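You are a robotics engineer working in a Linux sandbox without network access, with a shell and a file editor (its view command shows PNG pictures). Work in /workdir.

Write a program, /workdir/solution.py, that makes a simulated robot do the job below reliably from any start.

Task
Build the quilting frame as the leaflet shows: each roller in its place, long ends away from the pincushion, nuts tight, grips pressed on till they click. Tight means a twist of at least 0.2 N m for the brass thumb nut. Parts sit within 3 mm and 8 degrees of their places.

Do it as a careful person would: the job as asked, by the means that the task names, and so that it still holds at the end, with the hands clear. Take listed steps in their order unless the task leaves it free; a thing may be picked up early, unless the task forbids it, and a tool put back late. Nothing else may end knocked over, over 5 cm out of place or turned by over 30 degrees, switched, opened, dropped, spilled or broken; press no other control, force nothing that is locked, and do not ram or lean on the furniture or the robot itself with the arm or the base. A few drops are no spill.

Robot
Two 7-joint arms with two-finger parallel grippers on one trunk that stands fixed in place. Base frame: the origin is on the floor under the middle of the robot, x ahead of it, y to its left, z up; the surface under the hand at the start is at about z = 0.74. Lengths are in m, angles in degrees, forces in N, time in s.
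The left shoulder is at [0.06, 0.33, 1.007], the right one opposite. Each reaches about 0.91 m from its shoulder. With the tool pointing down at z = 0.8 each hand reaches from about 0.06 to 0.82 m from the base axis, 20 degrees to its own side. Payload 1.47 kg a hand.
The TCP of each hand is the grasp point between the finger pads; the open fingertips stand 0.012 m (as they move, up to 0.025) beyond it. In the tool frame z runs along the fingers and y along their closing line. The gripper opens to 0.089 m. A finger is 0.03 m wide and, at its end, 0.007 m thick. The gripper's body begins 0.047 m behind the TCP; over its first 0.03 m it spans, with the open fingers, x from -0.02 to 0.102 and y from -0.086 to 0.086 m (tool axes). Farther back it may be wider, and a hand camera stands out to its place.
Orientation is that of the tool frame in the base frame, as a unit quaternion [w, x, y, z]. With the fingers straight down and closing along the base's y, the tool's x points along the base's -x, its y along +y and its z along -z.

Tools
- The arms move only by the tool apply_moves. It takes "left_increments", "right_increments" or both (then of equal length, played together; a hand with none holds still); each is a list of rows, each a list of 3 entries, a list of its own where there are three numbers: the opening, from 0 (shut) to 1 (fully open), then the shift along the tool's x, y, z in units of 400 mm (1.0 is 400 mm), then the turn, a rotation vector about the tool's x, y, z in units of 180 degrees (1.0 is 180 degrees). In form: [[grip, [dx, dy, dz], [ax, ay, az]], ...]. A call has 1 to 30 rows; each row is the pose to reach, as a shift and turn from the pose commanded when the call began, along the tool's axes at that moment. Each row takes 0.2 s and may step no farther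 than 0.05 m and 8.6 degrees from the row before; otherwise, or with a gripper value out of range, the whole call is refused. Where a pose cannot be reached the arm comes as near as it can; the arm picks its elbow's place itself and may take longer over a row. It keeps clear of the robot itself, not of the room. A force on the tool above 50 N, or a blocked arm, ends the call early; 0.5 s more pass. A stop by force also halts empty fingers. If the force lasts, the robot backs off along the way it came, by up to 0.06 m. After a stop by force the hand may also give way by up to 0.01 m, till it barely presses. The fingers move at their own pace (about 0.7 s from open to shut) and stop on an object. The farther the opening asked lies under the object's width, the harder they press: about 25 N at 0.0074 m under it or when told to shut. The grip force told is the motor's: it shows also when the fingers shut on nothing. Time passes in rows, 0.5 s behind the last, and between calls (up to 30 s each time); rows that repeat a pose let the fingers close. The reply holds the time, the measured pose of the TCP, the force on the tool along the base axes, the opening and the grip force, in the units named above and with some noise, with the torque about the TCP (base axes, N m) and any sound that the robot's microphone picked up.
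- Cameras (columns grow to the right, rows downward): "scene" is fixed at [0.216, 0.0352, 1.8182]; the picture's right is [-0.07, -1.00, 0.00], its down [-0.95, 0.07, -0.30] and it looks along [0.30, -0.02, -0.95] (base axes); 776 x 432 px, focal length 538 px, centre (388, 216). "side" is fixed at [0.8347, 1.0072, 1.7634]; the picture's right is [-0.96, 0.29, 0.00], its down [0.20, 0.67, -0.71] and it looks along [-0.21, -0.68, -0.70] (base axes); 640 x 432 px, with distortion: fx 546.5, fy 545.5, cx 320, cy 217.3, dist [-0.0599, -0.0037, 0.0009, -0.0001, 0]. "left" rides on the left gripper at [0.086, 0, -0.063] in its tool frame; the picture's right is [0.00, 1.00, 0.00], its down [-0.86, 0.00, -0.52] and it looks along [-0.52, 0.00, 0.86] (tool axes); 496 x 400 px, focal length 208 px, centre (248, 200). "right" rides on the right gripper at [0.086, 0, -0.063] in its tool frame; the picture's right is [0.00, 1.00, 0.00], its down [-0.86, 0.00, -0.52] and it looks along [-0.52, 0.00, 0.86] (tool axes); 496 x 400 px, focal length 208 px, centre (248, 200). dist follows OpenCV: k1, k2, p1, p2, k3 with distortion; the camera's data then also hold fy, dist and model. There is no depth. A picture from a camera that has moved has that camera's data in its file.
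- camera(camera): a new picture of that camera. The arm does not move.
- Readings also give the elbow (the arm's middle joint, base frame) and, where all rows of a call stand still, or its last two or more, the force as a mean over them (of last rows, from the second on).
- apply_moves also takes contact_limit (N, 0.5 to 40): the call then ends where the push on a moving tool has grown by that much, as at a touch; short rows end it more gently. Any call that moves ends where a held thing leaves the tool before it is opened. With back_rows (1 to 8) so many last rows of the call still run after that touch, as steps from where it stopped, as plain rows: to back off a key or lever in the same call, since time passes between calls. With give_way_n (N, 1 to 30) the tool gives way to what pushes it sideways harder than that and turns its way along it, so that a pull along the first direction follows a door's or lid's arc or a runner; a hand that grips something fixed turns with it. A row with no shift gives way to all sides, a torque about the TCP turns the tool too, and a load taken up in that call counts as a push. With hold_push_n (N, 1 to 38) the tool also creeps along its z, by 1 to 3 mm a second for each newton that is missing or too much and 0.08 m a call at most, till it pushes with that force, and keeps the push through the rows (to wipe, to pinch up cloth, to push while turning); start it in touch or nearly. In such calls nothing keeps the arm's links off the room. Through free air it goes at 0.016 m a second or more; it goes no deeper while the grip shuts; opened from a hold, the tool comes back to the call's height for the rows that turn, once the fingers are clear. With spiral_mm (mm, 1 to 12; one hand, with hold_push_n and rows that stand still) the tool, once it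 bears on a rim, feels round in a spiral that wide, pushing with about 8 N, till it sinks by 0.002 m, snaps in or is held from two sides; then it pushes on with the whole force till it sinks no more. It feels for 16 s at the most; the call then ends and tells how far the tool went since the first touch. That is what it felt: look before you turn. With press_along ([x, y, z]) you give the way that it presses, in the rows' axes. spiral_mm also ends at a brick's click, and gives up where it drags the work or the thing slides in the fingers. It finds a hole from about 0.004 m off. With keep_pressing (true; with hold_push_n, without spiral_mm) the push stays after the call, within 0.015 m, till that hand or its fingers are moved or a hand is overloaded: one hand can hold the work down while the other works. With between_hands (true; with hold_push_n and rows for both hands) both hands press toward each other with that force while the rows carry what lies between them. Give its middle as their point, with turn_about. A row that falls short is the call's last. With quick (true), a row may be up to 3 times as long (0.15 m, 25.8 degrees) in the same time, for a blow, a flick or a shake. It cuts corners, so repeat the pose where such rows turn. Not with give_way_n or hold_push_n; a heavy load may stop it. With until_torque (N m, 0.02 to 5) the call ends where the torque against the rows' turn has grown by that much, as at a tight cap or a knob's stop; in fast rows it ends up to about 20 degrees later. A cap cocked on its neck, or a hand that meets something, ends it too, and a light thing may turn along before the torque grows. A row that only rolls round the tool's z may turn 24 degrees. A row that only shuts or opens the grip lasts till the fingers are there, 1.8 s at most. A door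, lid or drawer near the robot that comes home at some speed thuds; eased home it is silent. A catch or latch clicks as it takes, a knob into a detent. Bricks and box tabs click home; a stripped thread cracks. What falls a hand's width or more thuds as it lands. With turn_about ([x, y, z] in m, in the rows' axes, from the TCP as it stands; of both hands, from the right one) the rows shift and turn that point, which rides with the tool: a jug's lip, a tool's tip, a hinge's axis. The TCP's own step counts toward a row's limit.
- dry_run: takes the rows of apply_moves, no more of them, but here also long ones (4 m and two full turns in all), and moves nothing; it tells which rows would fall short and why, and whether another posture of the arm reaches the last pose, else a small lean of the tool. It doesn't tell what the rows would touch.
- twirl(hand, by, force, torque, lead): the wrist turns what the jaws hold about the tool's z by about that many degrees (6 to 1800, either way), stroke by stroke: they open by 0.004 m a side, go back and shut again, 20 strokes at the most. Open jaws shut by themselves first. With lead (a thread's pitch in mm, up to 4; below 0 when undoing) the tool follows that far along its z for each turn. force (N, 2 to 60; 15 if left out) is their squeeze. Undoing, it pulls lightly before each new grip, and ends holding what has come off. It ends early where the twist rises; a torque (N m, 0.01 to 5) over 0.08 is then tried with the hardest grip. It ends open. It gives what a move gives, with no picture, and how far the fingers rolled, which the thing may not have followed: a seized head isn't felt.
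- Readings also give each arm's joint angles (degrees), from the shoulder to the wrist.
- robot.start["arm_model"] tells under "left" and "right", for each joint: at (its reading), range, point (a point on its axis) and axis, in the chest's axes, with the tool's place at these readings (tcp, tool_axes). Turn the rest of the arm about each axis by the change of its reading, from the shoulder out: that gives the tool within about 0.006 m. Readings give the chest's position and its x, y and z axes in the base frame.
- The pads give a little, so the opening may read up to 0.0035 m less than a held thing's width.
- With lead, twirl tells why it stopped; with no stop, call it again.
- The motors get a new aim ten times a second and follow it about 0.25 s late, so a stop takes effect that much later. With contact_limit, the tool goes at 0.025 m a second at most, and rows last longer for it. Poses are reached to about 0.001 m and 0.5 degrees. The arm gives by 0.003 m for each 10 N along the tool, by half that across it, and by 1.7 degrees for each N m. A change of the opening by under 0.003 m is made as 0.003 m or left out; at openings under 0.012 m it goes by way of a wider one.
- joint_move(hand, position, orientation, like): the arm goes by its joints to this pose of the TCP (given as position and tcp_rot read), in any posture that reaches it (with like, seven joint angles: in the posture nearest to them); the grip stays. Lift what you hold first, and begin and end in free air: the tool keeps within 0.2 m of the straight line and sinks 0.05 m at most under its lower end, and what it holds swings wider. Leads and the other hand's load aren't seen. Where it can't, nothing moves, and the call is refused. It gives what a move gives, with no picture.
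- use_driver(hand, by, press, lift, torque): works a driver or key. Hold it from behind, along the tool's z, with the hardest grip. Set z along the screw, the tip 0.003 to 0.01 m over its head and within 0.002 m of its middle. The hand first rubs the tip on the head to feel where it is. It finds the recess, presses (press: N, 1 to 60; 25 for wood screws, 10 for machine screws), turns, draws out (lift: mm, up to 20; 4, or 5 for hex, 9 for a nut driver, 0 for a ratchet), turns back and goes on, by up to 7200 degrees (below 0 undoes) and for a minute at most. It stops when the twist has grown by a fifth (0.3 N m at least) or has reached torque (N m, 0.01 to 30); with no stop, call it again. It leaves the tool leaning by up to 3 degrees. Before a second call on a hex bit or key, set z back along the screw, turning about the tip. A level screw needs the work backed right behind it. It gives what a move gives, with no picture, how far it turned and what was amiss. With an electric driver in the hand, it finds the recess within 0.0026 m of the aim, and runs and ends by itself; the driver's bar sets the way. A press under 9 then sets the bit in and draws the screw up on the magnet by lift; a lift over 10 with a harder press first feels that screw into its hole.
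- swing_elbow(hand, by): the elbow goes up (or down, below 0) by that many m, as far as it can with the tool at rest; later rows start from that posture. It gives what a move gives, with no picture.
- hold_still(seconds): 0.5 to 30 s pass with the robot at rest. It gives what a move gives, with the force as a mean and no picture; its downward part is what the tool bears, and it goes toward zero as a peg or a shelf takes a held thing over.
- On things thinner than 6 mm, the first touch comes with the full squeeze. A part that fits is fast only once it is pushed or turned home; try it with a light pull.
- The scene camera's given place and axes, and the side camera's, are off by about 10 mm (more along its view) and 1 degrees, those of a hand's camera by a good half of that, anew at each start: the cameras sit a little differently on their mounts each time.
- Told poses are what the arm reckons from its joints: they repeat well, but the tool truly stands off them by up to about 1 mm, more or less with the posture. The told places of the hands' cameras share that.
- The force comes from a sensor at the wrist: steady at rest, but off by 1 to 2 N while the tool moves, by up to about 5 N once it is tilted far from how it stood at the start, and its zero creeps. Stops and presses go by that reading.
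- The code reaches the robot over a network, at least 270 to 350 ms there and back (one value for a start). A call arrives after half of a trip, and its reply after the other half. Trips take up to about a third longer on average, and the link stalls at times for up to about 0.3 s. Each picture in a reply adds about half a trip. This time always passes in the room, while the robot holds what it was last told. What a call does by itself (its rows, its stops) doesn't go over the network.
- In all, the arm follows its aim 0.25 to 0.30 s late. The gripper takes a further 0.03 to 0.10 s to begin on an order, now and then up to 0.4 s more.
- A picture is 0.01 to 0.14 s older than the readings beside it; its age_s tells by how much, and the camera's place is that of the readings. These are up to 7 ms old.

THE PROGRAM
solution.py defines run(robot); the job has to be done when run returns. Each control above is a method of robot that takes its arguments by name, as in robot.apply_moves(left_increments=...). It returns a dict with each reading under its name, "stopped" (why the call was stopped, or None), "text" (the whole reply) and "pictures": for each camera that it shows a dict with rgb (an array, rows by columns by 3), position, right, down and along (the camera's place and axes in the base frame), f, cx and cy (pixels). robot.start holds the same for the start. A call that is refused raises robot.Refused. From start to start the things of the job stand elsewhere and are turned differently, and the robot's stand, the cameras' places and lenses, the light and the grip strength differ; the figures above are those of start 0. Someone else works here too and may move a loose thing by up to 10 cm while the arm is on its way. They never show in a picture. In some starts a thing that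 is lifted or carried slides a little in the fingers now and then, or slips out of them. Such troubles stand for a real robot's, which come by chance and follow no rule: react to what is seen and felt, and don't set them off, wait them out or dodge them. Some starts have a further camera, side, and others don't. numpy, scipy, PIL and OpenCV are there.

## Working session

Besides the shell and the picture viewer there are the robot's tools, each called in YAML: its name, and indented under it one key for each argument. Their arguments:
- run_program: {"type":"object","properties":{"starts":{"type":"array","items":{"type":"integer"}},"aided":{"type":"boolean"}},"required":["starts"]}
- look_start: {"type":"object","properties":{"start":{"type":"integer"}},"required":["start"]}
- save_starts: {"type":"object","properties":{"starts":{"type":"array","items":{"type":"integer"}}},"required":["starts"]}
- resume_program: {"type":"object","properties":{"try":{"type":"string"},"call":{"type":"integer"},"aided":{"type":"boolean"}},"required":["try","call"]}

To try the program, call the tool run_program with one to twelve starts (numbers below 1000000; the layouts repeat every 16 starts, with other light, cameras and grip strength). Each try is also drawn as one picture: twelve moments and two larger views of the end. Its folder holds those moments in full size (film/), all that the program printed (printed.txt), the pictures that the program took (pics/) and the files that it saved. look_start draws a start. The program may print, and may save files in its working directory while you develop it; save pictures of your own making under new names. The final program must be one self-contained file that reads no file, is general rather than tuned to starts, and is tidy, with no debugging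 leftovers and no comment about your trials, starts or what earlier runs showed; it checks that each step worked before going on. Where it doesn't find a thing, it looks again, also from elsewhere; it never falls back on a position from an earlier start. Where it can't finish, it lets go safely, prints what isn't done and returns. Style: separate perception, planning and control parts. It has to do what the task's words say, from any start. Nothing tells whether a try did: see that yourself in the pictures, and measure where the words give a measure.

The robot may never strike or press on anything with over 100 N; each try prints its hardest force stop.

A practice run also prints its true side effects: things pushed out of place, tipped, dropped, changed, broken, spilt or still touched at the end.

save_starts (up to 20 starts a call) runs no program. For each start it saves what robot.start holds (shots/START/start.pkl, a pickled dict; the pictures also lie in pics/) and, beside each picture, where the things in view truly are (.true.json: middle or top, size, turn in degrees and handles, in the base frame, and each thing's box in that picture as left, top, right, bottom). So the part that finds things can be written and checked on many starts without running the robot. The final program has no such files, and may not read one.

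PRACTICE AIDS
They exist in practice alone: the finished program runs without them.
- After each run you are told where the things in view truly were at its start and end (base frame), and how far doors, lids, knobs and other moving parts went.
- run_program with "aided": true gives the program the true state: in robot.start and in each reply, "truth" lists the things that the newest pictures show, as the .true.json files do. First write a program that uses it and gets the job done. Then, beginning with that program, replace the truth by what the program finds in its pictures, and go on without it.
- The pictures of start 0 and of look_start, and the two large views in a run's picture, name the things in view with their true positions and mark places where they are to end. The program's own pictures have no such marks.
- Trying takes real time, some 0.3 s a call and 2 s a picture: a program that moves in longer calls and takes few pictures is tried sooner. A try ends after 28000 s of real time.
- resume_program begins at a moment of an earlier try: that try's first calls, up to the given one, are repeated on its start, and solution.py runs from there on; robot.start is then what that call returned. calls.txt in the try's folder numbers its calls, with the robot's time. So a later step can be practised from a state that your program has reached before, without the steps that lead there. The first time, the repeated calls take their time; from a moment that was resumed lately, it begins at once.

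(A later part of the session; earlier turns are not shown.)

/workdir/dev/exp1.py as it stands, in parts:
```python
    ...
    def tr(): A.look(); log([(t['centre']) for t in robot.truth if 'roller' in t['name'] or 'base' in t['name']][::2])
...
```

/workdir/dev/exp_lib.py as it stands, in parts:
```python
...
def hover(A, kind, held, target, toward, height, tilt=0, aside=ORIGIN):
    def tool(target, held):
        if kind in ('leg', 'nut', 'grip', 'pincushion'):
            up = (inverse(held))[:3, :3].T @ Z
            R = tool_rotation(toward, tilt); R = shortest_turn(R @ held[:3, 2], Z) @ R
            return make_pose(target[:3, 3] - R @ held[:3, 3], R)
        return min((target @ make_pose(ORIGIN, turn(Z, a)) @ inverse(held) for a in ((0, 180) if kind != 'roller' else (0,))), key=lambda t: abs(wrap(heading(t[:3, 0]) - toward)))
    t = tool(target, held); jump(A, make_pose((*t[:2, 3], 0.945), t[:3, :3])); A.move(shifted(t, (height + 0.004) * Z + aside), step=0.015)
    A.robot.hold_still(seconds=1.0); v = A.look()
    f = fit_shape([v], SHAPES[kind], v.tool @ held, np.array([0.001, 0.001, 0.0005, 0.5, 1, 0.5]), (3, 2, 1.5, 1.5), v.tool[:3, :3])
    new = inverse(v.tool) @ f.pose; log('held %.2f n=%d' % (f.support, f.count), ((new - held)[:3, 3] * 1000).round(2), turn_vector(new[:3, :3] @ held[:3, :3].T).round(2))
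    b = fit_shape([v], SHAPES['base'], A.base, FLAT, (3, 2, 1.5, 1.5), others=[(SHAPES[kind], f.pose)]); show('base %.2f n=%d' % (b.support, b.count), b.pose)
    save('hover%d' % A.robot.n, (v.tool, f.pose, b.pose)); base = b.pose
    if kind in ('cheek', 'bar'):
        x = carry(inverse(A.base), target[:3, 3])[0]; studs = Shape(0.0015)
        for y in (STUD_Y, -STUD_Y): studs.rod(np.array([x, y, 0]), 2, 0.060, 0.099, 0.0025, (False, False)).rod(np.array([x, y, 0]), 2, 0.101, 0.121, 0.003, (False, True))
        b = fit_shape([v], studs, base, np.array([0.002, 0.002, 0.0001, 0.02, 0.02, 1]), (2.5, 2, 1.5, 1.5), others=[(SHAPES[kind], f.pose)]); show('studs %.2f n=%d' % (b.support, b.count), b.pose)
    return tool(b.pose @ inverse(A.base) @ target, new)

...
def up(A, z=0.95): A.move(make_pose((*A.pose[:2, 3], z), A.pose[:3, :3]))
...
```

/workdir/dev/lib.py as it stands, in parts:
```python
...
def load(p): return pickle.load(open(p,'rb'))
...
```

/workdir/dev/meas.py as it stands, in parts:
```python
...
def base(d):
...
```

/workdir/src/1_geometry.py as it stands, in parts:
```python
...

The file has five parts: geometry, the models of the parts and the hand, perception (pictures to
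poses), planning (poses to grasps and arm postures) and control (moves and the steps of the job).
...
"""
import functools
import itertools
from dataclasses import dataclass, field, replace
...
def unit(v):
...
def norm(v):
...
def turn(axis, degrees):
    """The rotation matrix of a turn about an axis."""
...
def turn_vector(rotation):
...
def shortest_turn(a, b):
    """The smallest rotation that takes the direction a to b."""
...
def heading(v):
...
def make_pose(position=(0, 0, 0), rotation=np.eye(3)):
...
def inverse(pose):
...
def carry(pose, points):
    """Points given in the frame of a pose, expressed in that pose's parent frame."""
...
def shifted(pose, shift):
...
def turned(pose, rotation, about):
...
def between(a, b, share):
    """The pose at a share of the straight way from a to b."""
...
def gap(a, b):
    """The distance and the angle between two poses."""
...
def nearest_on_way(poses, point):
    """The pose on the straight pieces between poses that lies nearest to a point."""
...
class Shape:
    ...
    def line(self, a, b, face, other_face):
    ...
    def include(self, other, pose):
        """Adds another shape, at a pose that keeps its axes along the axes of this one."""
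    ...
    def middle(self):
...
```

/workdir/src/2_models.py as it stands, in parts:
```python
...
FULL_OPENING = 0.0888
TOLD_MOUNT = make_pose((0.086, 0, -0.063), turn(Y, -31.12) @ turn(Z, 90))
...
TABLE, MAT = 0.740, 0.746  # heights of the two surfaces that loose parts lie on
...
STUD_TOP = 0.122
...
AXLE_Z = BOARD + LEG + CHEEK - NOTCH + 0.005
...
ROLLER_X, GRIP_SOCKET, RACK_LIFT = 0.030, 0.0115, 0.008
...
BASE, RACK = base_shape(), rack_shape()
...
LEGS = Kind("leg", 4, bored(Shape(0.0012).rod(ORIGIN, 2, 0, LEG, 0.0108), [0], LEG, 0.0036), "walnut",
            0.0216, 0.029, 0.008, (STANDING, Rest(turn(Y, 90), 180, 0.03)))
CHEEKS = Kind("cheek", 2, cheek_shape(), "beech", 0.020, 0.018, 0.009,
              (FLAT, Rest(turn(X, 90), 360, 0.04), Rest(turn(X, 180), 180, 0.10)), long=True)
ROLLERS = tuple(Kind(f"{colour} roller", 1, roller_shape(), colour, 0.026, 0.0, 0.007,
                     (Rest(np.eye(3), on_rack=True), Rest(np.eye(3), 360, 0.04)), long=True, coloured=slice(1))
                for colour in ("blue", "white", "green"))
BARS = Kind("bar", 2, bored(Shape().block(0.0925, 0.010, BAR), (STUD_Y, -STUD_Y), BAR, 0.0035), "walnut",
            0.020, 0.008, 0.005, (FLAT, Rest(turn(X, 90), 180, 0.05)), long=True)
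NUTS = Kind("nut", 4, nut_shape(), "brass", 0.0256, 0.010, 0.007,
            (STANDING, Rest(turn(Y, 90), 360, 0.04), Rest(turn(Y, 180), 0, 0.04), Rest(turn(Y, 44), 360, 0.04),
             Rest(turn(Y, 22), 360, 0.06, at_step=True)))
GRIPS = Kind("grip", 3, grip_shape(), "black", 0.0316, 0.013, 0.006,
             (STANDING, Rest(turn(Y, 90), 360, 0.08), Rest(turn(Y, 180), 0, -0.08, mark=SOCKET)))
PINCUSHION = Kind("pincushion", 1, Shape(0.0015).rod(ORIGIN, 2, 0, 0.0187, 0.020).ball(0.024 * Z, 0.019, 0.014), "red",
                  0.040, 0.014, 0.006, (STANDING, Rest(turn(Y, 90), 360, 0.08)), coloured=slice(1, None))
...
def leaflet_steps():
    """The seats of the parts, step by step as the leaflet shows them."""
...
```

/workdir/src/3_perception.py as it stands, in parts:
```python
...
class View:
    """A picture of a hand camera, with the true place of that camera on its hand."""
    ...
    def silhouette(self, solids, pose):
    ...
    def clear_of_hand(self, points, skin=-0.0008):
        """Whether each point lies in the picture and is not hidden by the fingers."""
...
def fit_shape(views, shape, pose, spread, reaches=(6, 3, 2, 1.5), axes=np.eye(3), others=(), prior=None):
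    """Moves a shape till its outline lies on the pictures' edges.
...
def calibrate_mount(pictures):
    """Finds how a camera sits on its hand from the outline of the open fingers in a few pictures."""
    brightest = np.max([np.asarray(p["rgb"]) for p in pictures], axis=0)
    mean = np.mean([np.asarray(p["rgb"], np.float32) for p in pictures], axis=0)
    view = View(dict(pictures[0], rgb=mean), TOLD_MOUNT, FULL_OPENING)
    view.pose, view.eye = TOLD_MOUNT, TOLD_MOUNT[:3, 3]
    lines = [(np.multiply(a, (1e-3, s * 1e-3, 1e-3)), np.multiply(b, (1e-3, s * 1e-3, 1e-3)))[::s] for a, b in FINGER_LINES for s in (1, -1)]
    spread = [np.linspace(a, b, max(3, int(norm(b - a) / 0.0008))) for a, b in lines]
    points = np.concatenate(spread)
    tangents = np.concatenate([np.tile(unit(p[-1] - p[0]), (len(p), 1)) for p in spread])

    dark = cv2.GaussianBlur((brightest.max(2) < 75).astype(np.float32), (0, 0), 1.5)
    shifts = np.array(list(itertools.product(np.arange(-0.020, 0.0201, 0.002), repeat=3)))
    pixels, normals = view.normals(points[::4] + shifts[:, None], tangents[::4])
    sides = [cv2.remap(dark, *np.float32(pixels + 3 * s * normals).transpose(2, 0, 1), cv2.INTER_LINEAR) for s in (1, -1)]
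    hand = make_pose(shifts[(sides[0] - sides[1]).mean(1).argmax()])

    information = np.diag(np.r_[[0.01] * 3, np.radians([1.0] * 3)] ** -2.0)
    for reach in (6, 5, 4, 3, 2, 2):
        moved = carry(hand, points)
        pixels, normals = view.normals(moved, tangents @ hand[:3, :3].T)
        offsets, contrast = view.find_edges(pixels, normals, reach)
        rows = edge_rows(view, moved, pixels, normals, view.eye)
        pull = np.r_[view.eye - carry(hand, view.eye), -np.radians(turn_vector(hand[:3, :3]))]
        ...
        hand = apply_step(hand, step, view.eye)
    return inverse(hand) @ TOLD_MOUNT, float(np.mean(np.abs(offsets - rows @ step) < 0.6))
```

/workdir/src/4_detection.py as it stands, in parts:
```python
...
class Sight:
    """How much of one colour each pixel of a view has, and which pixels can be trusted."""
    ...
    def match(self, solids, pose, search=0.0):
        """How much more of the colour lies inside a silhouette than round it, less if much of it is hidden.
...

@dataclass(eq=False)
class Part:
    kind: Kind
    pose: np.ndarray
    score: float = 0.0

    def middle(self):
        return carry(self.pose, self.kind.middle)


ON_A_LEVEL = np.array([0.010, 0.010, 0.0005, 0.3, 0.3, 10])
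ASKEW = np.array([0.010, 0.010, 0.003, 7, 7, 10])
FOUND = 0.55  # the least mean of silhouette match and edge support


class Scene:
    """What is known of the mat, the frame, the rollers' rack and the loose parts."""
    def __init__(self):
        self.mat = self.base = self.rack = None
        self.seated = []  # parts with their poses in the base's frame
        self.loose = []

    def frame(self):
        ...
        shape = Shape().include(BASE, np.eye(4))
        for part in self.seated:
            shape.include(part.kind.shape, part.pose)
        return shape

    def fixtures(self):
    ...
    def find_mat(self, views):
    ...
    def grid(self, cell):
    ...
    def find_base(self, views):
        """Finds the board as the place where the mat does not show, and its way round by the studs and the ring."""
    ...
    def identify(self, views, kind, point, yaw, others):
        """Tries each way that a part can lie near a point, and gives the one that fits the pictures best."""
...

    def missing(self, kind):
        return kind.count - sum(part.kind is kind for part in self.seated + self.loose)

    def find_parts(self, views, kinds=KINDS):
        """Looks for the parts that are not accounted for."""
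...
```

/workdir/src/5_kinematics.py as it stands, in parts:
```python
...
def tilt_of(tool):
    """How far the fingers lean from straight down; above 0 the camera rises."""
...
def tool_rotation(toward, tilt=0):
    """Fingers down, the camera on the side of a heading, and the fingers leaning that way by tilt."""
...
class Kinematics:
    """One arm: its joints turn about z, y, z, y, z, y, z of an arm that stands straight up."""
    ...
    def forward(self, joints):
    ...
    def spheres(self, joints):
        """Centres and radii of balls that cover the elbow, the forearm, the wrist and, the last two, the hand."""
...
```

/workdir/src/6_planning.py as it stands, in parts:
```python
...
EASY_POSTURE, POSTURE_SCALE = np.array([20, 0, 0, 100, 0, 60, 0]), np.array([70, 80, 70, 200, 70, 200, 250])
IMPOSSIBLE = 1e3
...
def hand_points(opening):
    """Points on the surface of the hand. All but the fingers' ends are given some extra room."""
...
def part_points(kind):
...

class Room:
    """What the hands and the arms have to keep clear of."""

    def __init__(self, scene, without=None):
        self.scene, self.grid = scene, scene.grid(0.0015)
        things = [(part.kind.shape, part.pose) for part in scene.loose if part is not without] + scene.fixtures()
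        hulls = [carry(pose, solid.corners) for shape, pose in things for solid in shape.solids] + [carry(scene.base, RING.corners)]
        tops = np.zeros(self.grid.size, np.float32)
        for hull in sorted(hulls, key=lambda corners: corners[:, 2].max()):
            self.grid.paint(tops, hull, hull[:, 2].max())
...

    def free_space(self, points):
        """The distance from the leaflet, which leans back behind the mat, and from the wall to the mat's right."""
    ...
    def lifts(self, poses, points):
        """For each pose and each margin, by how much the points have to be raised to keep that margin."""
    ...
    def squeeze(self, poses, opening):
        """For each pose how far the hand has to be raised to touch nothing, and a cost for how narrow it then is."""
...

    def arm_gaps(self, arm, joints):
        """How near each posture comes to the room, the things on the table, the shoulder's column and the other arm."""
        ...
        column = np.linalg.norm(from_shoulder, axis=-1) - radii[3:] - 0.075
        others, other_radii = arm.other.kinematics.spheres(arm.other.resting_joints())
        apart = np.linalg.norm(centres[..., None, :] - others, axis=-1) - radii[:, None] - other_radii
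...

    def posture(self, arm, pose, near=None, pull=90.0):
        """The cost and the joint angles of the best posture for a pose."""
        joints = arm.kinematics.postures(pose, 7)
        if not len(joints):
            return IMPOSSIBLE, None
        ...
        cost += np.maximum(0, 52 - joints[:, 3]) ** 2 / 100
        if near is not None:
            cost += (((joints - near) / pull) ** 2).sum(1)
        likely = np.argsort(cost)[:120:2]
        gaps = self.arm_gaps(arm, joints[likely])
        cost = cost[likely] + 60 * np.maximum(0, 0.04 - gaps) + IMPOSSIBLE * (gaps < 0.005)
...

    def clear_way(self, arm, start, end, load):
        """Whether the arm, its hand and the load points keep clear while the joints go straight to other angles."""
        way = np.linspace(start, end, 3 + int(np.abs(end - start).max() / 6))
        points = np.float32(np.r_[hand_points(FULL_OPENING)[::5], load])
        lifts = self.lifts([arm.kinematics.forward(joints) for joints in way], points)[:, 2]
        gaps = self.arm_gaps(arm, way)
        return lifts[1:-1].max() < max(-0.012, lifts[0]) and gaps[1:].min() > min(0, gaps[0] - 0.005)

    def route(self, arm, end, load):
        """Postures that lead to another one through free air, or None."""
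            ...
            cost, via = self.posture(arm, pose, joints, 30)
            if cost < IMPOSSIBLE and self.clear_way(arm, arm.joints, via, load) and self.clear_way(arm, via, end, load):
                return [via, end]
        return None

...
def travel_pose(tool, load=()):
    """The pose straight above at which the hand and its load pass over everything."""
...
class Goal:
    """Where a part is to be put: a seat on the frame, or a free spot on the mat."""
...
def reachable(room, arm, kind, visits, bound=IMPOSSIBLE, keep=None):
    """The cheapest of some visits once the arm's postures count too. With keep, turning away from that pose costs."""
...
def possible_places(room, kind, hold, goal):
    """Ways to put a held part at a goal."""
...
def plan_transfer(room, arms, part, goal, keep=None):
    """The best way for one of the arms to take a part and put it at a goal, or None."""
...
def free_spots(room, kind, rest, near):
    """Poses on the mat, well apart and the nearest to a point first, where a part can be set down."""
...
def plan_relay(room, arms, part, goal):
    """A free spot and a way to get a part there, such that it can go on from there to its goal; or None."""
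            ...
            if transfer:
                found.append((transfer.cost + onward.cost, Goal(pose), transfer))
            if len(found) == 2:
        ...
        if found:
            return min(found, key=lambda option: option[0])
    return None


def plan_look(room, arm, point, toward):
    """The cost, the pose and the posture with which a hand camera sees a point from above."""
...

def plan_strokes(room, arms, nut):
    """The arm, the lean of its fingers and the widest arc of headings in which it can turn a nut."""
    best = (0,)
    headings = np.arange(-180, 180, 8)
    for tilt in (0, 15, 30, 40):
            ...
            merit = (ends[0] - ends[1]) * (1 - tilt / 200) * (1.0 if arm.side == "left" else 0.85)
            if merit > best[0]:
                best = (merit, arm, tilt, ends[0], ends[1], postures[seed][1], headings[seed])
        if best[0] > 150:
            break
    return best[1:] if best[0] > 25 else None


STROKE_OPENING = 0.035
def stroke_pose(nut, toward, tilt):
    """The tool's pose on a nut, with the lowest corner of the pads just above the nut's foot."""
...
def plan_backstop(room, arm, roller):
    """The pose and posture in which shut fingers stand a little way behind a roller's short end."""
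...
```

```bash
cd /workdir; cat > src/7_arm.py <<'E'


# ======================================================================================
# Control
# ======================================================================================

class Setback(Exception):
    """A step did not work; it may be tried again."""


class Arm:
    """Moves one arm and keeps its latest readings."""

    def __init__(self, robot, side):
        self.robot, self.side = robot, side
        self.kinematics = Kinematics(robot.start, side)
        self.mount = TOLD_MOUNT
        self.asked_opening = FULL_OPENING
        self.held = None  # the part in the hand, with its pose in the tool's frame
        self.other = None
        self.engaged = False  # whether it has to stay where it is while the other arm works
        self.read(robot.start)
        self.home = self.joints

    def read(self, reply):
        def own(name):
            return np.array(reply[f"{self.side}_{name}"])

        self.pose = make_pose(own("position"), Rotation.from_quat(np.roll(own("tcp_rot"), -1)).as_matrix())
        self.joints, self.opening = own("joint angles"), float(own("opening"))
        self.force, self.torque = own("ft_force"), own("torque")
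        self.heard = " ".join(line for line in reply["text"].splitlines() if line.startswith("heard"))

    def call(self, control, **arguments):
        """Runs a control of the robot and tells why it was stopped, if it was."""
        try:
            reply = getattr(self.robot, control)(**arguments)
        except self.robot.Refused as refusal:
            raise Setback(f"the {self.side} arm refused a move: {refusal}") from refusal
        self.read(reply)
        if reply["stopped"]:
            self.other.read(reply)
        if self.held and self.opening < self.held.kind.width - 0.007:
            name, self.held = self.held.kind.name, None
            raise Setback(f"the {name} slipped out of the {self.side} hand")
        return reply["stopped"]

    def load_points(self):
        return carry(self.held.pose, part_points(self.held.kind)) if self.held else np.zeros((0, 3))

    def row(self, pose, opening):
        step = inverse(self.pose) @ pose
        return [float(np.clip(opening / FULL_OPENING, 0, 1)), (step[:3, 3] / 0.4).tolist(), (turn_vector(step[:3, :3]) / 180).tolist()]

    def play(self, poses, opening=None, **options):
        """Plays one row for each pose. Tells whether it ended at a touch; a touch that was not asked for is a setback."""
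        self.asked_opening = self.asked_opening if opening is None else opening
        for k in range(0, len(poses), 30):
            start, rows = self.pose, poses[k:k + 30]
            stopped = self.call("apply_moves", **{f"{self.side}_increments": [self.row(pose, self.asked_opening) for pose in rows]}, **options)
            if stopped and "row's line" in stopped:
                self.pose = nearest_on_way([start] + rows, self.pose[:3, 3])
            if stopped and "contact_limit" not in options:
                raise Setback(f"the {self.side} arm was {stopped}")
            if stopped or "hold_push_n" in options:
                return bool(stopped)
            if gap(self.pose, rows[-1])[0] > 0.012:
                raise Setback(f"the {self.side} arm fell short")
            self.pose = rows[-1]
        return False

    def move(self, *targets, step=0.025, wait=0, **options):
        """Goes straight from pose to pose, by a step a row at most, and then waits for so many rows."""
        poses = []
        for start, target in zip((self.pose,) + targets, targets):
            distance, angle = gap(start, target)
            count = max(1, int(np.ceil(max(distance / step, angle / 7))))
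            poses += [between(start, target, (k + 1) / count) for k in range(count)]
        return self.play(poses + poses[-1:] * wait, **options)

    def shift(self, by, **options):
        return self.move(shifted(self.pose, by), **options)

    def set_opening(self, opening):
        self.play([self.pose] * 2, opening)

    def rise(self):
        """Goes straight up till the hand and its load can pass over everything."""
        above = travel_pose(self.pose, self.load_points())
        if above[2, 3] > self.pose[2, 3] + 0.002:
            self.move(shifted(self.pose, min(0.008, above[2, 3] - self.pose[2, 3]) * Z), above)

    def swing_to(self, joints, pose=None):
        """Goes to a posture by the joints."""
        pose = self.kinematics.forward(joints) if pose is None else pose
        quaternion = np.roll(Rotation.from_matrix(pose[:3, :3]).as_quat(), 1)
        stopped = self.call("joint_move", hand=self.side, position=pose[:3, 3].tolist(), orientation=quaternion.tolist(), like=joints.tolist())
        if stopped or gap(self.pose, pose)[0] > 0.012:
            raise Setback(f"the {self.side} arm did not arrive: {stopped}")
        self.pose = pose

    def picture(self):
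        return self.robot.camera(camera=self.side)["pictures"][self.side]

    def look(self):
        view = View(self.picture(), self.mount, self.opening, self.side)
        self.pose = view.tool
        return view
E
cat > src/8_job.py <<'E'


def search_pattern(pitch, along, across, count):
    """Offsets on a square grid, the likeliest first, given how far off the aim may be along and across the tool."""
    offsets = pitch * np.array(list(itertools.product(range(-5, 6), repeat=2)))
    return offsets[np.argsort(((offsets / (along, across)) ** 2).sum(1), kind="stable")[:count]]


class Builder:
    """Does the steps of the leaflet, and checks each of them."""

    def __init__(self, robot):
        self.robot, self.scene = robot, Scene()
        self.arms = left, right = Arm(robot, "left"), Arm(robot, "right")
        left.other, right.other = right, left
        self.steps = leaflet_steps()
        self.done = []
        self.last_seen = None  # where a part was when it went missing

    # ---- Getting about

    def travel(self, arm, pose, joints):
        if not arm.other.engaged:
            self.go_home(arm.other)
        self.swing(arm, joints, pose)

    def swing(self, arm, joints, pose=None):
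        arm.rise()
        if not arm.held and arm.asked_opening < FULL_OPENING:
            arm.set_opening(FULL_OPENING)
        route = Room(self.scene).route(arm, joints)
        if route is None:
            raise Setback(f"the {arm.side} arm has no clear way")
        for via in route[:-1]:
            arm.swing_to(via)
        arm.swing_to(joints, pose)

    def go_home(self, arm):
        if np.abs(arm.joints - arm.home).max() > 8:
            self.swing(arm, arm.home)

    def look_at(self, point, toward=0, arms=None):
        """Brings the arm that gets there best over a point."""
        room = Room(self.scene)
        (cost, pose, joints), arm = min(((plan_look(room, arm, point, toward), arm) for arm in arms or self.arms), key=lambda option: option[0][0])
        if cost >= IMPOSSIBLE:
            raise Setback("no camera gets over a place")
        self.travel(arm, pose, joints)
        arm.call("hold_still", seconds=0.5)
        return arm

    # ---- Finding things

    def survey(self):
        """Finds how the cameras sit, then the mat, the base and the loose parts."""
        scene = self.scene
        pictures = {arm: [self.robot.start["pictures"][arm.side]] for arm in self.arms}

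        def views():
            for arm in self.arms:
                arm.mount = calibrate_mount(pictures[arm])
            return [View(picture, arm.mount, FULL_OPENING, arm.side) for arm in self.arms for picture in pictures[arm][1:]]

        for ahead, height, tilt in ((0.42, 1.05, 31), (0.46, 1.14, 31), (0.36, 1.10, 20)):
            for arm, y in zip(self.arms[::-1], (-0.22, 0.28)):
                pose = make_pose((ahead, y, height), tool_rotation(0, tilt))
                joints, costs = easy_postures(arm, pose)
                arm.swing_to(joints[costs.argmin()], pose)
                arm.set_opening(FULL_OPENING)
                pictures[arm].append(arm.picture())
            overview = views()
            if scene.find_mat(overview) and scene.find_base(overview):
                break
        else:
            raise Setback("the mat and the base are not to be seen")
        for arm in self.arms[::-1]:
            arm.home = plan_home(Room(scene), arm)
        for arm, places in zip(self.arms, ((0.33, 0.12), (-0.10, -0.31))):
            for y in places:
                self.look_at(carry(scene.mat, (-0.15, y, 0)), arms=[arm])
                pictures[arm].append(arm.picture())
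        overview = views()
        scene.find_mat(overview)
        scene.find_base(overview)
        scene.find_parts(overview)

    def search(self, kinds):
        """Looks from one place after another till no part of these kinds is missing."""
        places = [] if self.last_seen is None else [(self.last_seen, 0), (self.last_seen, 50)]
        places += [(carry(self.scene.mat, (x, y, 0)), toward) for toward in (30, -40) for x in (-0.15, 0.04) for y in (0.36, 0.12, -0.12, -0.36)]
        self.last_seen, views = None, []
        for point, toward in places:
            if all(self.scene.missing(kind) <= 0 for kind in kinds):
                return
            with contextlib.suppress(Setback):
                views = [self.look_at(point * (1, 1, 0) + MAT * Z, toward).look()] + views[:2]
                self.scene.track_frame(views[0])
                self.scene.forget_moved(views[0])
                self.scene.find_parts(views)

    def find_frame(self, arm):
        """Finds the base again from high up."""
        views = []
        for y, toward in ((0, 0), (0.1, 30), (-0.1, -30)):
            views.append(self.look_at(self.scene.base[:3, 3] + (-0.04, y, 0.05), toward, [arm]).look())
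            if self.scene.find_base(views):
                return
        raise Setback("the base is not to be seen")

    # ---- Taking and putting down

    def choose(self, seats):
        """The part to move next, where to, and how. Parts from the left go to seats on the left."""
        options = []
        for kind in dict.fromkeys(seat.kind for seat in seats):
            parts = sorted((part for part in self.scene.loose if part.kind is kind), key=lambda part: part.middle()[1])
            goals = sorted((self.goal(seat) for seat in seats if seat.kind is kind), key=lambda goal: goal.pose[1, 3])
            options += [(abs(i - j), part, goal) for i, part in enumerate(parts) for j, goal in enumerate(goals)]
        options.sort(key=lambda option: option[1].setbacks + (option[0] > 0) * 0.5)
        direct = None
        for _, part, goal in options[:8]:
            transfer = plan_transfer(Room(self.scene, part), self.arms, part, goal)
            if transfer and (direct is None or transfer.cost < direct[2].cost):
                direct = part, goal, transfer
            if direct and direct[2].cost < 10:
                break
        if direct:
            return direct
        for _, part, goal in options[:4]:
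            relay = plan_relay(Room(self.scene, part), self.arms, part, goal)
            if relay:
                return part, *relay
        raise Setback(f"there is no way to take a {seats[0].kind.name}" if options else f"no {seats[0].kind.name} is to be seen")

    def goal(self, seat):
        return Goal(self.scene.base @ seat.pose, seat.drop, seat)

    def take(self, part, goal, transfer):
        """Looks at a part from far and from near, takes it, and tells how it is to be put at the goal."""
        scene, arm, kind, pick = self.scene, transfer.arm, part.kind, transfer.pick
        part.setbacks += 1
        self.travel(arm, pick.above, pick.joints)
        arm.call("hold_still", seconds=0.5)
        far = arm.look()
        self.last_seen = part.middle()
        scene.forget_moved(far)
        scene.find_parts([far])
        if part not in scene.loose:
            raise Setback(f"a {kind.name} is not where it was")
        rise = np.clip(Room(scene).lifts([pick.tool], hand_points(FULL_OPENING))[0, -1] + 0.012, 0.045, pick.above[2, 3] - pick.tool[2, 3])
        arm.move(shifted(pick.tool, rise * Z), wait=2)
        near = arm.look()
        others = [other for other in scene.loose if other is not part]
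        seen = scene.identify([near, far], kind, part.middle(), heading(part.pose[:3, 0]), others)
        if seen is None or seen.score < FOUND:
            scene.loose.remove(part)
            raise Setback(f"a {kind.name} is not where it was")
        part.pose = seen.pose
        transfer = plan_transfer(Room(scene, part), [arm], part, goal, keep=pick.tool)
        if transfer is None or gap(transfer.pick.tool, pick.tool)[0] > 0.02 or gap(transfer.pick.tool, pick.tool)[1] > 25:
            raise Setback(f"a {kind.name} lies otherwise than it seemed")
        pick = transfer.pick
        arm.move(shifted(pick.tool, rise * Z), opening=pick.opening, wait=2)
        if arm.move(pick.tool, step=0.005, contact_limit=4) and arm.pose[2, 3] > pick.tool[2, 3] + 0.003:
            raise Setback(f"the hand met something over a {kind.name}")
        hold = inverse(arm.pose) @ pick.tool @ pick.hold
        hold[1, 3] = 0
        arm.set_opening(0)
        if abs(arm.opening - kind.width + 0.001) > 0.004:
            arm.set_opening(pick.opening)
            raise Setback(f"the hand did not close on a {kind.name}")
        scene.loose.remove(part)
        arm.held, arm.lying = Part(kind, hold), part.pose
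        arm.rise()
        return transfer.place

    def let_go(self, arm, way=Z):
        kind, arm.held = arm.held.kind, None
        arm.set_opening(kind.width + 0.006)
        arm.shift(0.03 * way, step=0.01, wait=2)

    def set_down(self, arm, goal, place):
        """Puts the held part on a free spot of the mat."""
        kind, scene = arm.held.kind, self.scene
        self.last_seen = goal.pose[:3, 3]
        self.travel(arm, place.above, place.joints)
        arm.call("hold_still", seconds=0.5)
        view = arm.look()
        arm.held.pose = held_pose(view, arm.held)
        scene.forget_moved(view, arm.held)
        tool = aligned(arm.pose, arm.held, goal.pose)
        arm.move(shifted(tool, 0.05 * Z))
        if arm.move(shifted(tool, (place.raised - 0.001) * Z), step=0.005, contact_limit=3) and arm.pose[2, 3] > tool[2, 3] + 0.008:
            raise Setback(f"the spot for a {kind.name} is not free")
        self.let_go(arm)
        scene.loose.append(Part(kind, goal.pose))
        arm.rise()

    def put_away(self, arm):
        """Gets rid of a held part, on any free spot."""
        room, kind = Room(self.scene), arm.held.kind
        for rest in [rest for rest in kind.rests if not rest.on_rack][:2]:
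            for pose in itertools.islice(free_spots(room, kind, rest, carry(self.scene.mat, (-0.1, 0, 0)) * (1, 0, 1) + arm.pose[1, 3] * Y), 12):
                place = reachable(room, arm, kind, possible_places(room, kind, arm.held.pose, Goal(pose)), 30)
                if place:
                    return self.set_down(arm, Goal(pose), place)
        raise Setback(f"there is no free spot for a {kind.name}")

    # ---- Putting parts on the frame

    def aim(self, arm, seat):
        """Sees the held part and its seat in one picture, and gives the tool's pose with the part on the seat."""
        view = arm.look()
        arm.held.pose = held_pose(view, arm.held)
        hiding = [(seat.kind.shape, view.tool @ arm.held.pose)]
        if not self.scene.track_frame(view, hiding):
            raise Setback("the base is not where it was")
        return aligned(arm.pose, arm.held, self.scene.locate(view, seat, hiding))

    def feel_in(self, arm, tool, way, entry, depth, pattern):
        """Taps round the aim till the part goes on by a depth, and gives the aim that worked."""
        across = unit(np.cross(np.cross(way, tool[:3, 1]), way))
        along, level = np.cross(way, across), entry
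        for a, b in pattern:
            aim = shifted(tool, a * along + b * across)
            back = shifted(arm.pose, (level + 0.0025 - (arm.pose[:3, 3] - tool[:3, 3]) @ way) * way)
            rows = [back, shifted(aim, (level + 0.0025) * way)] + [shifted(aim, d * way) for d in np.arange(level + 0.0025, entry - depth - 0.0014, -0.0015)]
            if not arm.play(rows, contact_limit=2.5):
                return aim
            reached = (arm.pose[:3, 3] - tool[:3, 3]) @ way
            if reached < entry - depth + 0.002:
                return aim
            level = max(reached, entry - 0.002)
        raise Setback(f"the {arm.held.kind.name} does not go on")

    def slide_home(self, arm, tool, drop):
        """Lowers a part that has gone on; where it binds, the hand gives way to the side."""
        for _ in range(3):
            free = arm.force
            if not arm.move(tool, step=0.005, contact_limit=4) or arm.pose[2, 3] - tool[2, 3] < drop:
                return
            push = (arm.force - free) * (1, 1, 0)
            tool = shifted(tool, np.clip(0.0005 * push, -0.0015, 0.0015))

    def put_on(self, arm, seat, place):
        """Takes the held part to its seat and puts it on."""
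        kind = seat.kind
        self.last_seen = carry(self.scene.base, seat.pose[:3, 3])
        self.travel(arm, place.above, place.joints)
        way = self.scene.base[:3, :3] @ seat.pose[:3, 2]
        arm.move(first_look(place.tool, arm.held, way), step=0.015, wait=3)
        tool = self.aim(arm, seat)
        if gap(tool, place.tool)[0] > 0.02 or gap(tool, place.tool)[1] > 8:
            place = reachable(Room(self.scene), arm, kind, possible_places(Room(self.scene), kind, arm.held.pose, self.goal(seat)), 30, tool)
            if place is None:
                raise Setback(f"the {kind.name} cannot be put on as it is held")
            return self.put_on(arm, seat, place)
        if kind is GRIPS:
            return self.press_on(arm, seat, tool, way)
        arm.move(make_pose((*tool[:2, 3], arm.pose[2, 3]), tool[:3, :3]), step=0.01)
        if kind in ROLLERS + (PINCUSHION,):
            if arm.move(shifted(tool, (seat.entry + 0.016) * Z), step=0.005, wait=2, contact_limit=4):
                raise Setback(f"the {kind.name} met something on its way down")
            tool = self.aim(arm, seat)
        arm.move(shifted(tool, (seat.entry + 0.005) * Z), step=0.005, contact_limit=3)
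        if kind in ROLLERS:
            tool = self.feel_in(arm, tool, Z, seat.entry, seat.entry - 0.001, search_pattern(0.0015, 2, 1, 21))
        elif kind is PINCUSHION:
            tool = self.feel_in(arm, tool, Z, seat.entry, seat.entry, search_pattern(0.0025, 1.5, 1, 21))
        else:
            tool = self.feel_in(arm, tool, Z, seat.entry, 0.007, search_pattern(0.0012, 1.8, 1, 45))
        raised = Room(self.scene).squeeze([tool], kind.width + 0.006)[0][0]
        self.slide_home(arm, shifted(tool, (0.007 if kind is NUTS else min(raised, seat.drop)) * Z), 0.003)
        self.let_go(arm)
        self.confirm(arm, seat)

    def confirm(self, arm, seat):
        """Looks whether a part that was let go sits on its seat."""
        view = arm.look()
        self.scene.track_frame(view, [(seat.kind.shape, self.scene.base @ seat.pose)])
        height = self.scene.height_over_seat(view, seat)
        if height is None:
            raise Setback(f"the {seat.kind.name} is not on its seat")
        self.scene.seated.append(Part(seat.kind, seat.pose))
        self.done.append(seat)

    def press_on(self, arm, seat, tool, way):
        """Presses a grip on its axle till it clicks, while the other hand stands behind the roller."""
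        other = arm.other
        roller = self.scene.base @ make_pose((ROLLER_X, seat.pose[1, 3], AXLE_Z))
        arm.engaged = True
        backstop = plan_backstop(Room(self.scene), other, roller)
        if backstop is None:
            raise Setback("no hand can back the roller")
        self.travel(other, backstop.above, backstop.joints)
        other.engaged = True
        other.set_opening(0)
        if other.move(backstop.tool, step=0.005, contact_limit=4):
            raise Setback("the hand met something behind the roller")
        if not other.shift(0.022 * way, step=0.0015, contact_limit=2):
            raise Setback("the hand did not find the roller's short end")
        ready = shifted(tool, (seat.entry + 0.018) * way)
        arm.move(make_pose((*ready[:2, 3], arm.pose[2, 3]), ready[:3, :3]))
        if arm.move(ready, step=0.005, wait=2, contact_limit=4):
            raise Setback("the grip met something on its way down")
        tool = self.aim(arm, seat)
        arm.move(shifted(tool, (seat.entry + 0.005) * way), step=0.005, contact_limit=3)
        self.feel_in(arm, tool, way, seat.entry, 0.007, search_pattern(0.0014, 1.5, 1, 37))
        clicked = False
        for force in (22, 28, 33):
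            arm.play([arm.pose] * 15, hold_push_n=force, press_along=(arm.pose[:3, :3].T @ -way).tolist())
            clicked = "snap" in arm.heard or "click" in arm.heard
            if clicked:
                break
        arm.shift(0.00045 * force * way, step=0.002)
        self.let_go(arm, way)
        other.shift(-0.015 * way, step=0.005)
        other.rise()
        arm.engaged = other.engaged = False
        self.confirm(arm, seat)
        arm.rise()
        if not clicked:
            print("A grip was pressed on without a click being heard.")

    # ---- Nuts

    def tighten(self, seat):
        """Runs a nut down stroke by stroke till the pads slip on it, and checks the twist."""
        scene = self.scene
        low = carry(scene.base, seat.pose[:3, 3])
        strokes = plan_strokes(Room(scene, seat=seat), self.arms, low)
        if strokes is None:
            raise Setback("no hand can turn a nut")
        arm, tilt, first, last = strokes.arm, strokes.tilt, strokes.first, strokes.last
        nut = low + 0.006 * Z
        step = 20 if tilt == 0 else 8

        def arc(start, end, step, lead=0.0):
            count = int(np.ceil(abs(end - start) / step))
            return [stroke_pose(nut - lead * (start - toward) / 360 * Z, toward, tilt) for toward in np.linspace(start, end, count + 1)[1:]]

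        def grip_and_turn(end, step, lead):
            arm.play([stroke_pose(nut, first, tilt)] * 3 + arc(first, end, step, lead), 0, quick=step > 8)
            return arm.torque + np.cross(arm.pose[:3, 3] - nut, arm.force)

        def go_back(end):
            arm.play([stroke_pose(nut, end, tilt)] * 2 + arc(end, first, step), STROKE_OPENING, quick=step > 8)

        tool = stroke_pose(nut, strokes.middle, tilt)
        self.travel(arm, travel_pose(tool), Room(scene).posture(arm, travel_pose(tool), strokes.joints, 30)[1])
        arm.move(shifted(tool, 0.022 * Z), opening=STROKE_OPENING, wait=2)
        views = [arm.look()]
        scene.track_frame(views[0])
        nut = locate_nut(views, carry(scene.base, seat.pose[:3, 3]) + 0.005 * Z, 0.001)
        arm.move(shifted(stroke_pose(nut, strokes.middle, tilt), 0.020 * Z))
        if arm.move(stroke_pose(nut, strokes.middle, tilt), step=0.005, contact_limit=4) and gap(arm.pose, stroke_pose(nut, strokes.middle, tilt))[0] > 0.003:
            raise Setback("the hand met something at a nut")
        go_back(strokes.middle)
        idle, twist = None, 0.0
        for count in range(int(9 * 360 / (first - last))):
            loaded = grip_and_turn(last, step, 0.001)
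            nut[2] = max(nut[2] - 0.001 * (first - last) / 360, low[2] - 0.001)
            if idle is not None and count % 4 and (loaded - idle)[2] < 0.13:
                go_back(last)
                continue
            arm.play([stroke_pose(nut, last, tilt)] * 4, STROKE_OPENING)
            idle = arm.torque + np.cross(arm.pose[:3, 3] - nut, arm.force)
            views = [arm.look()]
            arm.play(arc(last, first, step) + [stroke_pose(nut, first, tilt)] * 2, quick=step > 8)
            nut = locate_nut(views + [arm.look()], nut, 0.002)
            twist = (loaded - idle)[2]
            if twist > 0.13 and nut[2] < low[2] + 0.0025:
                break
        else:
            raise Setback("a nut does not run down")
        end = max(last, first - 60)
        for _ in range(2):
            loaded = grip_and_turn(end, 20, 0)
            arm.play([arm.pose] * 3, STROKE_OPENING)
            twist = (loaded - arm.torque - np.cross(arm.pose[:3, 3] - nut, arm.force))[2]
            go_back(end)
        arm.shift(0.03 * Z, step=0.01, wait=2)
        scene.track_frame(arm.look())
        return twist

    # ---- The job

    def recover(self):
        """After a setback: frees and lifts the hands, and makes sure of where the frame is."""
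        for arm in self.arms:
            arm.engaged = False
            arm.rise()
        for arm in self.arms:
            if arm.held:
                self.find_frame(arm)
                self.put_away(arm)

    def fill(self, seats):
        """Does one step of the leaflet."""
        setbacks = 0
        while any(seat not in self.done for seat in seats):
            try:
                if setbacks:
                    self.recover()
                open_seats = [seat for seat in seats if seat not in self.done]
                kinds = {seat.kind for seat in open_seats}
                self.search(kinds)
                part, goal, transfer = self.choose(open_seats)
                place = self.take(part, goal, transfer)
                if goal.seat:
                    self.put_on(transfer.arm, goal.seat, place)
                else:
                    self.set_down(transfer.arm, goal, place)
            except Setback as setback:
                print(f"Setback: {setback}.")
                setbacks += 1
                if setbacks > 6 + 2 * len(seats):
                    raise

    def build(self):
        self.survey()
        for seats in self.steps:
            self.fill(seats)
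            for seat in seats if seats[0].kind is NUTS else ():
                self.tighten(seat)

    def finish(self):
        for arm in self.arms:
            self.go_home(arm)


def run(robot):
    builder = Builder(robot)
    try:
        builder.build()
    except Setback as setback:
        print(f"Giving up: {setback}.")
    builder.finish()
E
python - <<'E'
s=open('/workdir/src/1_geometry.py').read()
s=s.replace('import functools\n','import contextlib\nimport functools\n')
open('/workdir/src/1_geometry.py','w').write(s)

s=open('/workdir/src/3_perception.py').read()
s=s.replace("    return inverse(hand) @ TOLD_MOUNT, float(np.mean(np.abs(offsets - rows @ step) < 0.6))","    return inverse(hand) @ TOLD_MOUNT")
open('/workdir/src/3_perception.py','w').write(s)

s=open('/workdir/src/4_detection.py').read()
s=s.replace("    score: float = 0.0\n","    score: float = 0.0\n    setbacks: int = 0\n")
s=s.replace('''    def missing(self, kind):''','''    def forget_moved(self, view, held=None):
        """Strikes off the loose parts that a view should show and does not."""
        things = self.loose + ([Part(held.kind, view.tool @ held.pose)] if held else [])
        silhouettes = {part: view.silhouette(part.kind.shape.solids, part.pose) for part in things}
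        cover, sights = np.sum(list(silhouettes.values()), axis=0), {}
        for part in list(self.loose):
            solids = part.kind.shape.solids[part.kind.coloured]
            if norm(view.eye - part.middle()) > 0.36 or not view.clear_of_hand(carry(part.pose, solids[0].corners)).all():
                continue
            if part.kind not in sights:
                sights[part.kind] = self.sight(view, part.kind, [])
            sight = Sight(view, sights[part.kind].amount, sights[part.kind].usable & (cover == silhouettes[part]))
            if sight.usable[silhouettes[part]].mean() > 0.7 and sight.match(solids, part.pose, 0.004)[0] < 0.3:
                self.loose.remove(part)

    def track_frame(self, view, hiding=()):
        """Follows the frame, which slides a little as it is worked on. Tells whether it was seen."""
        frame, spread = self.frame(), np.array([0.008, 0.008, 0.0002, 0.05, 0.05, 3])
        fit = fit_shape([view], frame, self.base, spread, (5, 3, 2, 1.5), others=hiding)
        if fit.support < 0.6:
            starts = [shifted(self.base, turn(Z, angle) @ X * 0.009) for angle in range(0, 360, 60)]
            fit = max([fit] + [fit_shape([view], frame, start, spread, (7, 4, 3, 2, 1.5), others=hiding) for start in starts], key=lambda f: f.support)
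        if fit.support < 0.4 or fit.count < 60:
            return False
        self.base = make_pose((*fit.pose[:2, 3], MAT), turn(Z, heading(fit.pose[:3, 0])))
        return True

    def locate(self, view, seat, hiding):
        """The pose of a seat, by its landmark."""
        spread = np.array([0.0015, 0.0015, 0.0001, 0.02, 0.02, 0.5])
        axes = np.eye(3)
        if seat.kind is GRIPS:
            spread, axes = np.array([0.001, 0.0015, 0.0005, 0.02, 0.02, 0.02]), self.base[:3, :3]
        fit = fit_shape([view], seat.landmark, self.base, spread, (2.5, 2, 1.5, 1.5), axes, hiding)
        return (fit.pose if fit.support > 0.4 and fit.count > 8 else self.base) @ seat.pose

    def height_over_seat(self, view, seat):
        """How far short of its seat a part is, or None if it is not there."""
        pose = self.base @ seat.pose
        spread = np.array([0.001, 0.001, 0.004, 0.5, 1.5, 0.5])
        fits = [fit_shape([view], seat.kind.shape, shifted(pose, rise * pose[:3, 2]), spread, (3, 2, 1.5, 1.5), pose[:3, :3], self.fixtures())
                for rise in (0, 0.006, 0.012)]
        best = max(fits, key=lambda fit: fit.support)
        return carry(inverse(pose), best.pose[:3, 3])[2] if best.support > 0.4 and best.count > 15 else None

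    def missing(self, kind):''')
s+='''

def held_pose(view, held):
    """The pose of a held part in the tool's frame. It may have slid or turned between the pads."""
    shape, pose, axes = held.kind.shape, view.tool @ held.pose, view.tool[:3, :3]
    firm = fit_shape([view], shape, pose, np.array([0.0015, 0.0004, 0.0004, 0.3, 1.5, 0.3]), (3, 2, 1.5, 1.5), axes)
    best = firm
    if firm.support < 0.7:
        bite = carry(pose, held.kind.bite * Z)
        for ahead, out, angle in itertools.product((0, -0.005, 0.005), (0, 0.005), (0, -12, 12)):
            start = shifted(turned(pose, turn(axes[:, 1], angle), bite), axes @ (ahead, 0, out))
            slid = fit_shape([view], shape, start, np.array([0.004, 0.0004, 0.003, 0.3, 6, 0.3]), (6, 4, 2.5, 1.5, 1.5), axes)
            if slid.support > max(best.support, firm.support + 0.1):
                best = slid
    return inverse(view.tool) @ best.pose


def locate_nut(views, guess, height_spread):
    """The foot of a nut that sits on its stud."""
    fit = fit_shape(views, NUTS.shape, make_pose(guess), np.array([0.003, 0.003, height_spread, 0.1, 0.1, 0.1]), (5, 3, 2, 1.5, 1.5))
    return fit.pose[:3, 3] if fit.support > 0.4 else guess
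'''
open('/workdir/src/4_detection.py','w').write(s)

s=open('/workdir/src/6_planning.py').read()
s=s.replace('''class Room:''','''def easy_postures(arm, pose):
    """The postures for a pose, with costs for being near a joint's limit, stretched out or unusual."""
    joints = arm.kinematics.postures(pose, 7)
    spare = np.minimum(arm.kinematics.limits[:, 1] - joints, joints - arm.kinematics.limits[:, 0])
    cost = (np.maximum(0, 30 - spare) ** 2).sum(1) / 200 + np.maximum(0, 52 - joints[:, 3]) ** 2 / 100
    return joints, cost + (((joints - EASY_POSTURE) / POSTURE_SCALE) ** 2).sum(1)


class Room:''')
a=s.index("        joints = arm.kinematics.postures(pose, 7)\n        if not len"); b=s.index("        if near is not None:")
s=s[:a]+'''        joints, cost = easy_postures(arm, pose)
        if not len(joints):
            return IMPOSSIBLE, None
'''+s[b:]
s=s.replace("def arm_gaps(self, arm, joints):","def arm_gaps(self, arm, joints, other_joints):").replace("spheres(arm.other.resting_joints())","spheres(other_joints)")
s=s.replace("gaps = self.arm_gaps(arm, joints[likely])","gaps = self.arm_gaps(arm, joints[likely], arm.other.joints if arm.other.engaged else arm.other.home)")
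s=s.replace("gaps = self.arm_gaps(arm, way)","gaps = self.arm_gaps(arm, way, arm.other.joints)")
s=s.replace("def clear_way(self, arm, start, end, load):","def clear_way(self, arm, start, end):").replace("and the load points keep","and its load keep").replace("[::5], load])\n        lifts","[::5], arm.load_points()])\n        lifts")
s=s.replace("def route(self, arm, end, load):","def route(self, arm, end):").replace(", end, load)",", end)").replace("via, load)","via)")
s=s.replace('''    def __init__(self, scene, without=None):
        self.scene, self.grid = scene, scene.grid(0.0015)
        things = [(part.kind.shape, part.pose) for part in scene.loose if part is not without] + scene.fixtures()
''','''    def __init__(self, scene, without=None):
        self.scene, self.grid = scene, scene.grid(0.0015)
        things = [(BASE, scene.base)] + ([] if scene.rack is None else [(RACK, scene.rack)])
        things += [(part.kind.shape, part.pose) for part in scene.loose if part is not without]
        things += [(seat.kind.shape, scene.base @ seat.pose) for seat in scene.filled if seat is not without]
''')
s=s.replace("found.append((transfer.cost + onward.cost, Goal(pose), transfer))","found.append((transfer.cost + onward.cost, Goal(pose), transfer))").replace("return min(found, key=lambda option: option[0])\n    return None","return min(found, key=lambda option: option[0])[1:]\n    return None")
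s=s.replace('''def plan_look(room''','''def aligned(tool, held, target):
    """The tool's pose, turned as little as can be, with the held part at a target."""
    axis = 0 if held.kind.long else 2
    now, wanted = tool[:3, :3] @ held.pose[:3, axis], target[:3, axis]
    rotation = shortest_turn(now, wanted * np.sign(now @ wanted)) @ tool[:3, :3]
    return make_pose(carry(target, held.kind.middle) - rotation @ carry(held.pose, held.kind.middle), rotation)


def first_look(tool, held, way):
    """A pose over a seat, with the part just higher than the studs and so far aside that it does not hide them."""
    if held.kind is GRIPS:
        aside = 0.03 * way
    elif held.kind in (CHEEKS, BARS):
        aside = 0.017 * tool[:3, 1]
    else:
        aside = -0.022 * unit(np.cross(tool[:3, 1], -Z)) * (held.kind in (LEGS, NUTS))
    lowest = carry(tool, np.r_[carry(held.pose, part_points(held.kind)), hand_points(held.kind.width)])[:, 2].min()
    return shifted(tool, aside + (MAT + STUD_TOP + 0.008 - lowest) * Z)


def plan_home(room, arm):
    """A posture out of the other arm's way."""
    poses = [make_pose((0.33, y * arm.kinematics.outward, 1.08), tool_rotation(0, 10)) for y in (0.42, 0.38, 0.34, 0.30, 0.26)]
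    postures = [room.posture(arm, pose) for pose in poses if room.free_space(pose[:3, 3]) > 0.17]
    return min(((cost + 0.3 * k, joints) for k, (cost, joints) in enumerate(postures)), key=lambda option: option[0])[1]


def plan_look(room''')
s=s.replace('''def plan_strokes(room, arms, nut):
    """The arm, the lean of its fingers and the widest arc of headings in which it can turn a nut."""
    best = (0,)
''','''@dataclass
class Strokes:
    """An arm, the lean of its fingers, and the headings between which it turns a nut."""
    arm: object
    tilt: float
    first: float
    last: float
    middle: float
    joints: np.ndarray  # at the middle heading


def plan_strokes(room, arms, nut):
    """The strokes with the widest arc, or None."""
    best, best_merit = None, 25
''')
s=s.replace('''            if merit > best[0]:
                best = (merit, arm, tilt, ends[0], ends[1], postures[seed][1], headings[seed])
        if best[0] > 150:
            break
    return best[1:] if best[0] > 25 else None
''','''            if merit > best_merit:
                best, best_merit = Strokes(arm, tilt, *ends, headings[seed], postures[seed][1]), merit
        if best_merit > 150:
            break
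    return best
''')
open('/workdir/src/6_planning.py','w').write(s)

s=open('/workdir/src/4_detection.py').read()
s=s.replace("        self.seated = []  # parts with their poses in the base's frame\n","        self.filled = []  # the seats that have their parts\n")
s=s.replace("""        for part in self.seated:
            shape.include(part.kind.shape, part.pose)""","""        for seat in self.filled:
            shape.include(seat.kind.shape, seat.pose)""").replace("sum(part.kind is kind for part in self.seated + self.loose)","sum(thing.kind is kind for thing in self.filled + self.loose + self.in_hand())")
s=s.replace(" + self.in_hand())",")")
open('/workdir/src/4_detection.py','w').write(s)
s=open('/workdir/src/8_job.py').read()
s=s.replace("""        self.scene.seated.append(Part(seat.kind, seat.pose))
        self.done.append(seat)""","""        self.scene.filled.append(seat)""").replace("        self.done = []\n","").replace("self.done","self.scene.filled").replace("Room(scene, seat=seat)","Room(scene, seat)")
s=s.replace("arm.held, arm.lying = Part(kind, hold), part.pose","arm.held = Part(kind, hold)")
open('/workdir/src/8_job.py','w').write(s)
E
cat > dev/plan.py <<'E'
exec(open('/workdir/dev/det.py').read().split("if __name__")[0])
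class FakeRobot:
    Refused=Exception
    def __init__(s,st): s.start=load(f'/workdir/shots/{st}/start.pkl')
def scene_for(s):
    M=load('dev/mounts.pkl'); run=f'runs/005_start{s}'
    V={n:View(load(f'{run}/{n}.pkl'),M[run,'left' if 'left' in n else 'right'],0.0888,n[:4]) for n in ('left0','right0','leftc0','leftc1','leftc2','rightc0','rightc1','left1','right1')}
    sc=Scene(); sc.find_mat([V['left0'],V['right0']]); sc.find_base([V['left0'],V['right0']]); sc.find_parts(list(V.values())); return sc
def d(v): return f"h{heading(np.cross(v.tool[:3,1],-Z)):.0f} t{tilt_of(v.tool):.0f} c{v.cost:.1f}"
def dry(sc,s):
    B=Builder(FakeRobot(s)); B.scene=sc; out=[]
    for arm in B.arms[::-1]: arm.home=plan_home(Room(sc),arm); arm.joints=arm.home
    for seats in B.steps:
        n=0
        while (op:=[x for x in seats if x not in sc.filled]) and n<9:
            t0=time.time(); n+=1
            try: part,goal,tr=B.choose(op)
            except Setback as e: out.append(f'FAIL {e}'); sc.filled.append(op[0]); continue
            arm=tr.arm; r1=Room(sc).route(arm,tr.pick.joints); arm.joints=tr.pick.joints; sc.loose.remove(part); arm.held=Part(part.kind,tr.pick.hold); r2=Room(sc).route(arm,tr.place.joints); arm.held=None; arm.joints=tr.place.joints
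            r3=Room(sc).route(arm,arm.home); 
            extra=''
            if part.kind is GRIPS and goal.seat:
                arm.engaged=True; bs=plan_backstop(Room(sc),arm.other,sc.base@make_pose((ROLLER_X,goal.seat.pose[1,3],AXLE_Z))); arm.engaged=False; extra=f' bs{bs.cost:.1f}' if bs else ' NO BACKSTOP'
            arm.joints=arm.home
            routes=''.join(str(len(r)) if r else 'X' for r in (r1,r2,r3))
            out.append(f"{part.kind.name[:5]}{'' if goal.seat else ' RELAY'} {arm.side[0]} {d(tr.pick)} > {d(tr.place)}{'' if routes=='111' else ' R'+routes}{extra} {time.time()-t0:.0f}s")
            sc.filled.append(goal.seat) if goal.seat else sc.loose.append(Part(part.kind,goal.pose))
        if seats[0].kind is NUTS:
            for seat in seats:
                st=plan_strokes(Room(sc,seat),B.arms,carry(sc.base,seat.pose[:3,3])); out.append(f'strokes {st.arm.side[0]} t{st.tilt} {st.first}..{st.last}' if st else 'NO STROKES')
    print(s,sc.base[:2,3].round(3),' | '.join(out),flush=True)
if __name__=='__main__':
    for s in map(int,sys.argv[1:]): dry(scene_for(s),s)
E
time python dev/plan.py 4 8
```

```text
Traceback (most recent call last):
  File "/workdir/dev/plan.py", line 33, in <module>
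    for s in map(int,sys.argv[1:]): dry(scene_for(s),s)
                                        ~~~~~~~~~^^^
  File "/workdir/dev/plan.py", line 8, in scene_for
    sc=Scene(); sc.find_mat([V['left0'],V['right0']]); sc.find_base([V['left0'],V['right0']]); sc.find_parts(list(V.values())); return sc
                                                                                               ~~~~~~~~~~~~~^^^^^^^^^^^^^^^^^^
  File "<string>", line 946, in find_parts
  File "<string>", line 878, in identify
  File "<string>", line 579, in fit_shape
  File "<string>", line 256, in middle
  File "<string>", line 253, in corners
ValueError: need at least one array to concatenate

real	0m5.730s
user	0m5.605s
sys	0m0.236s
```

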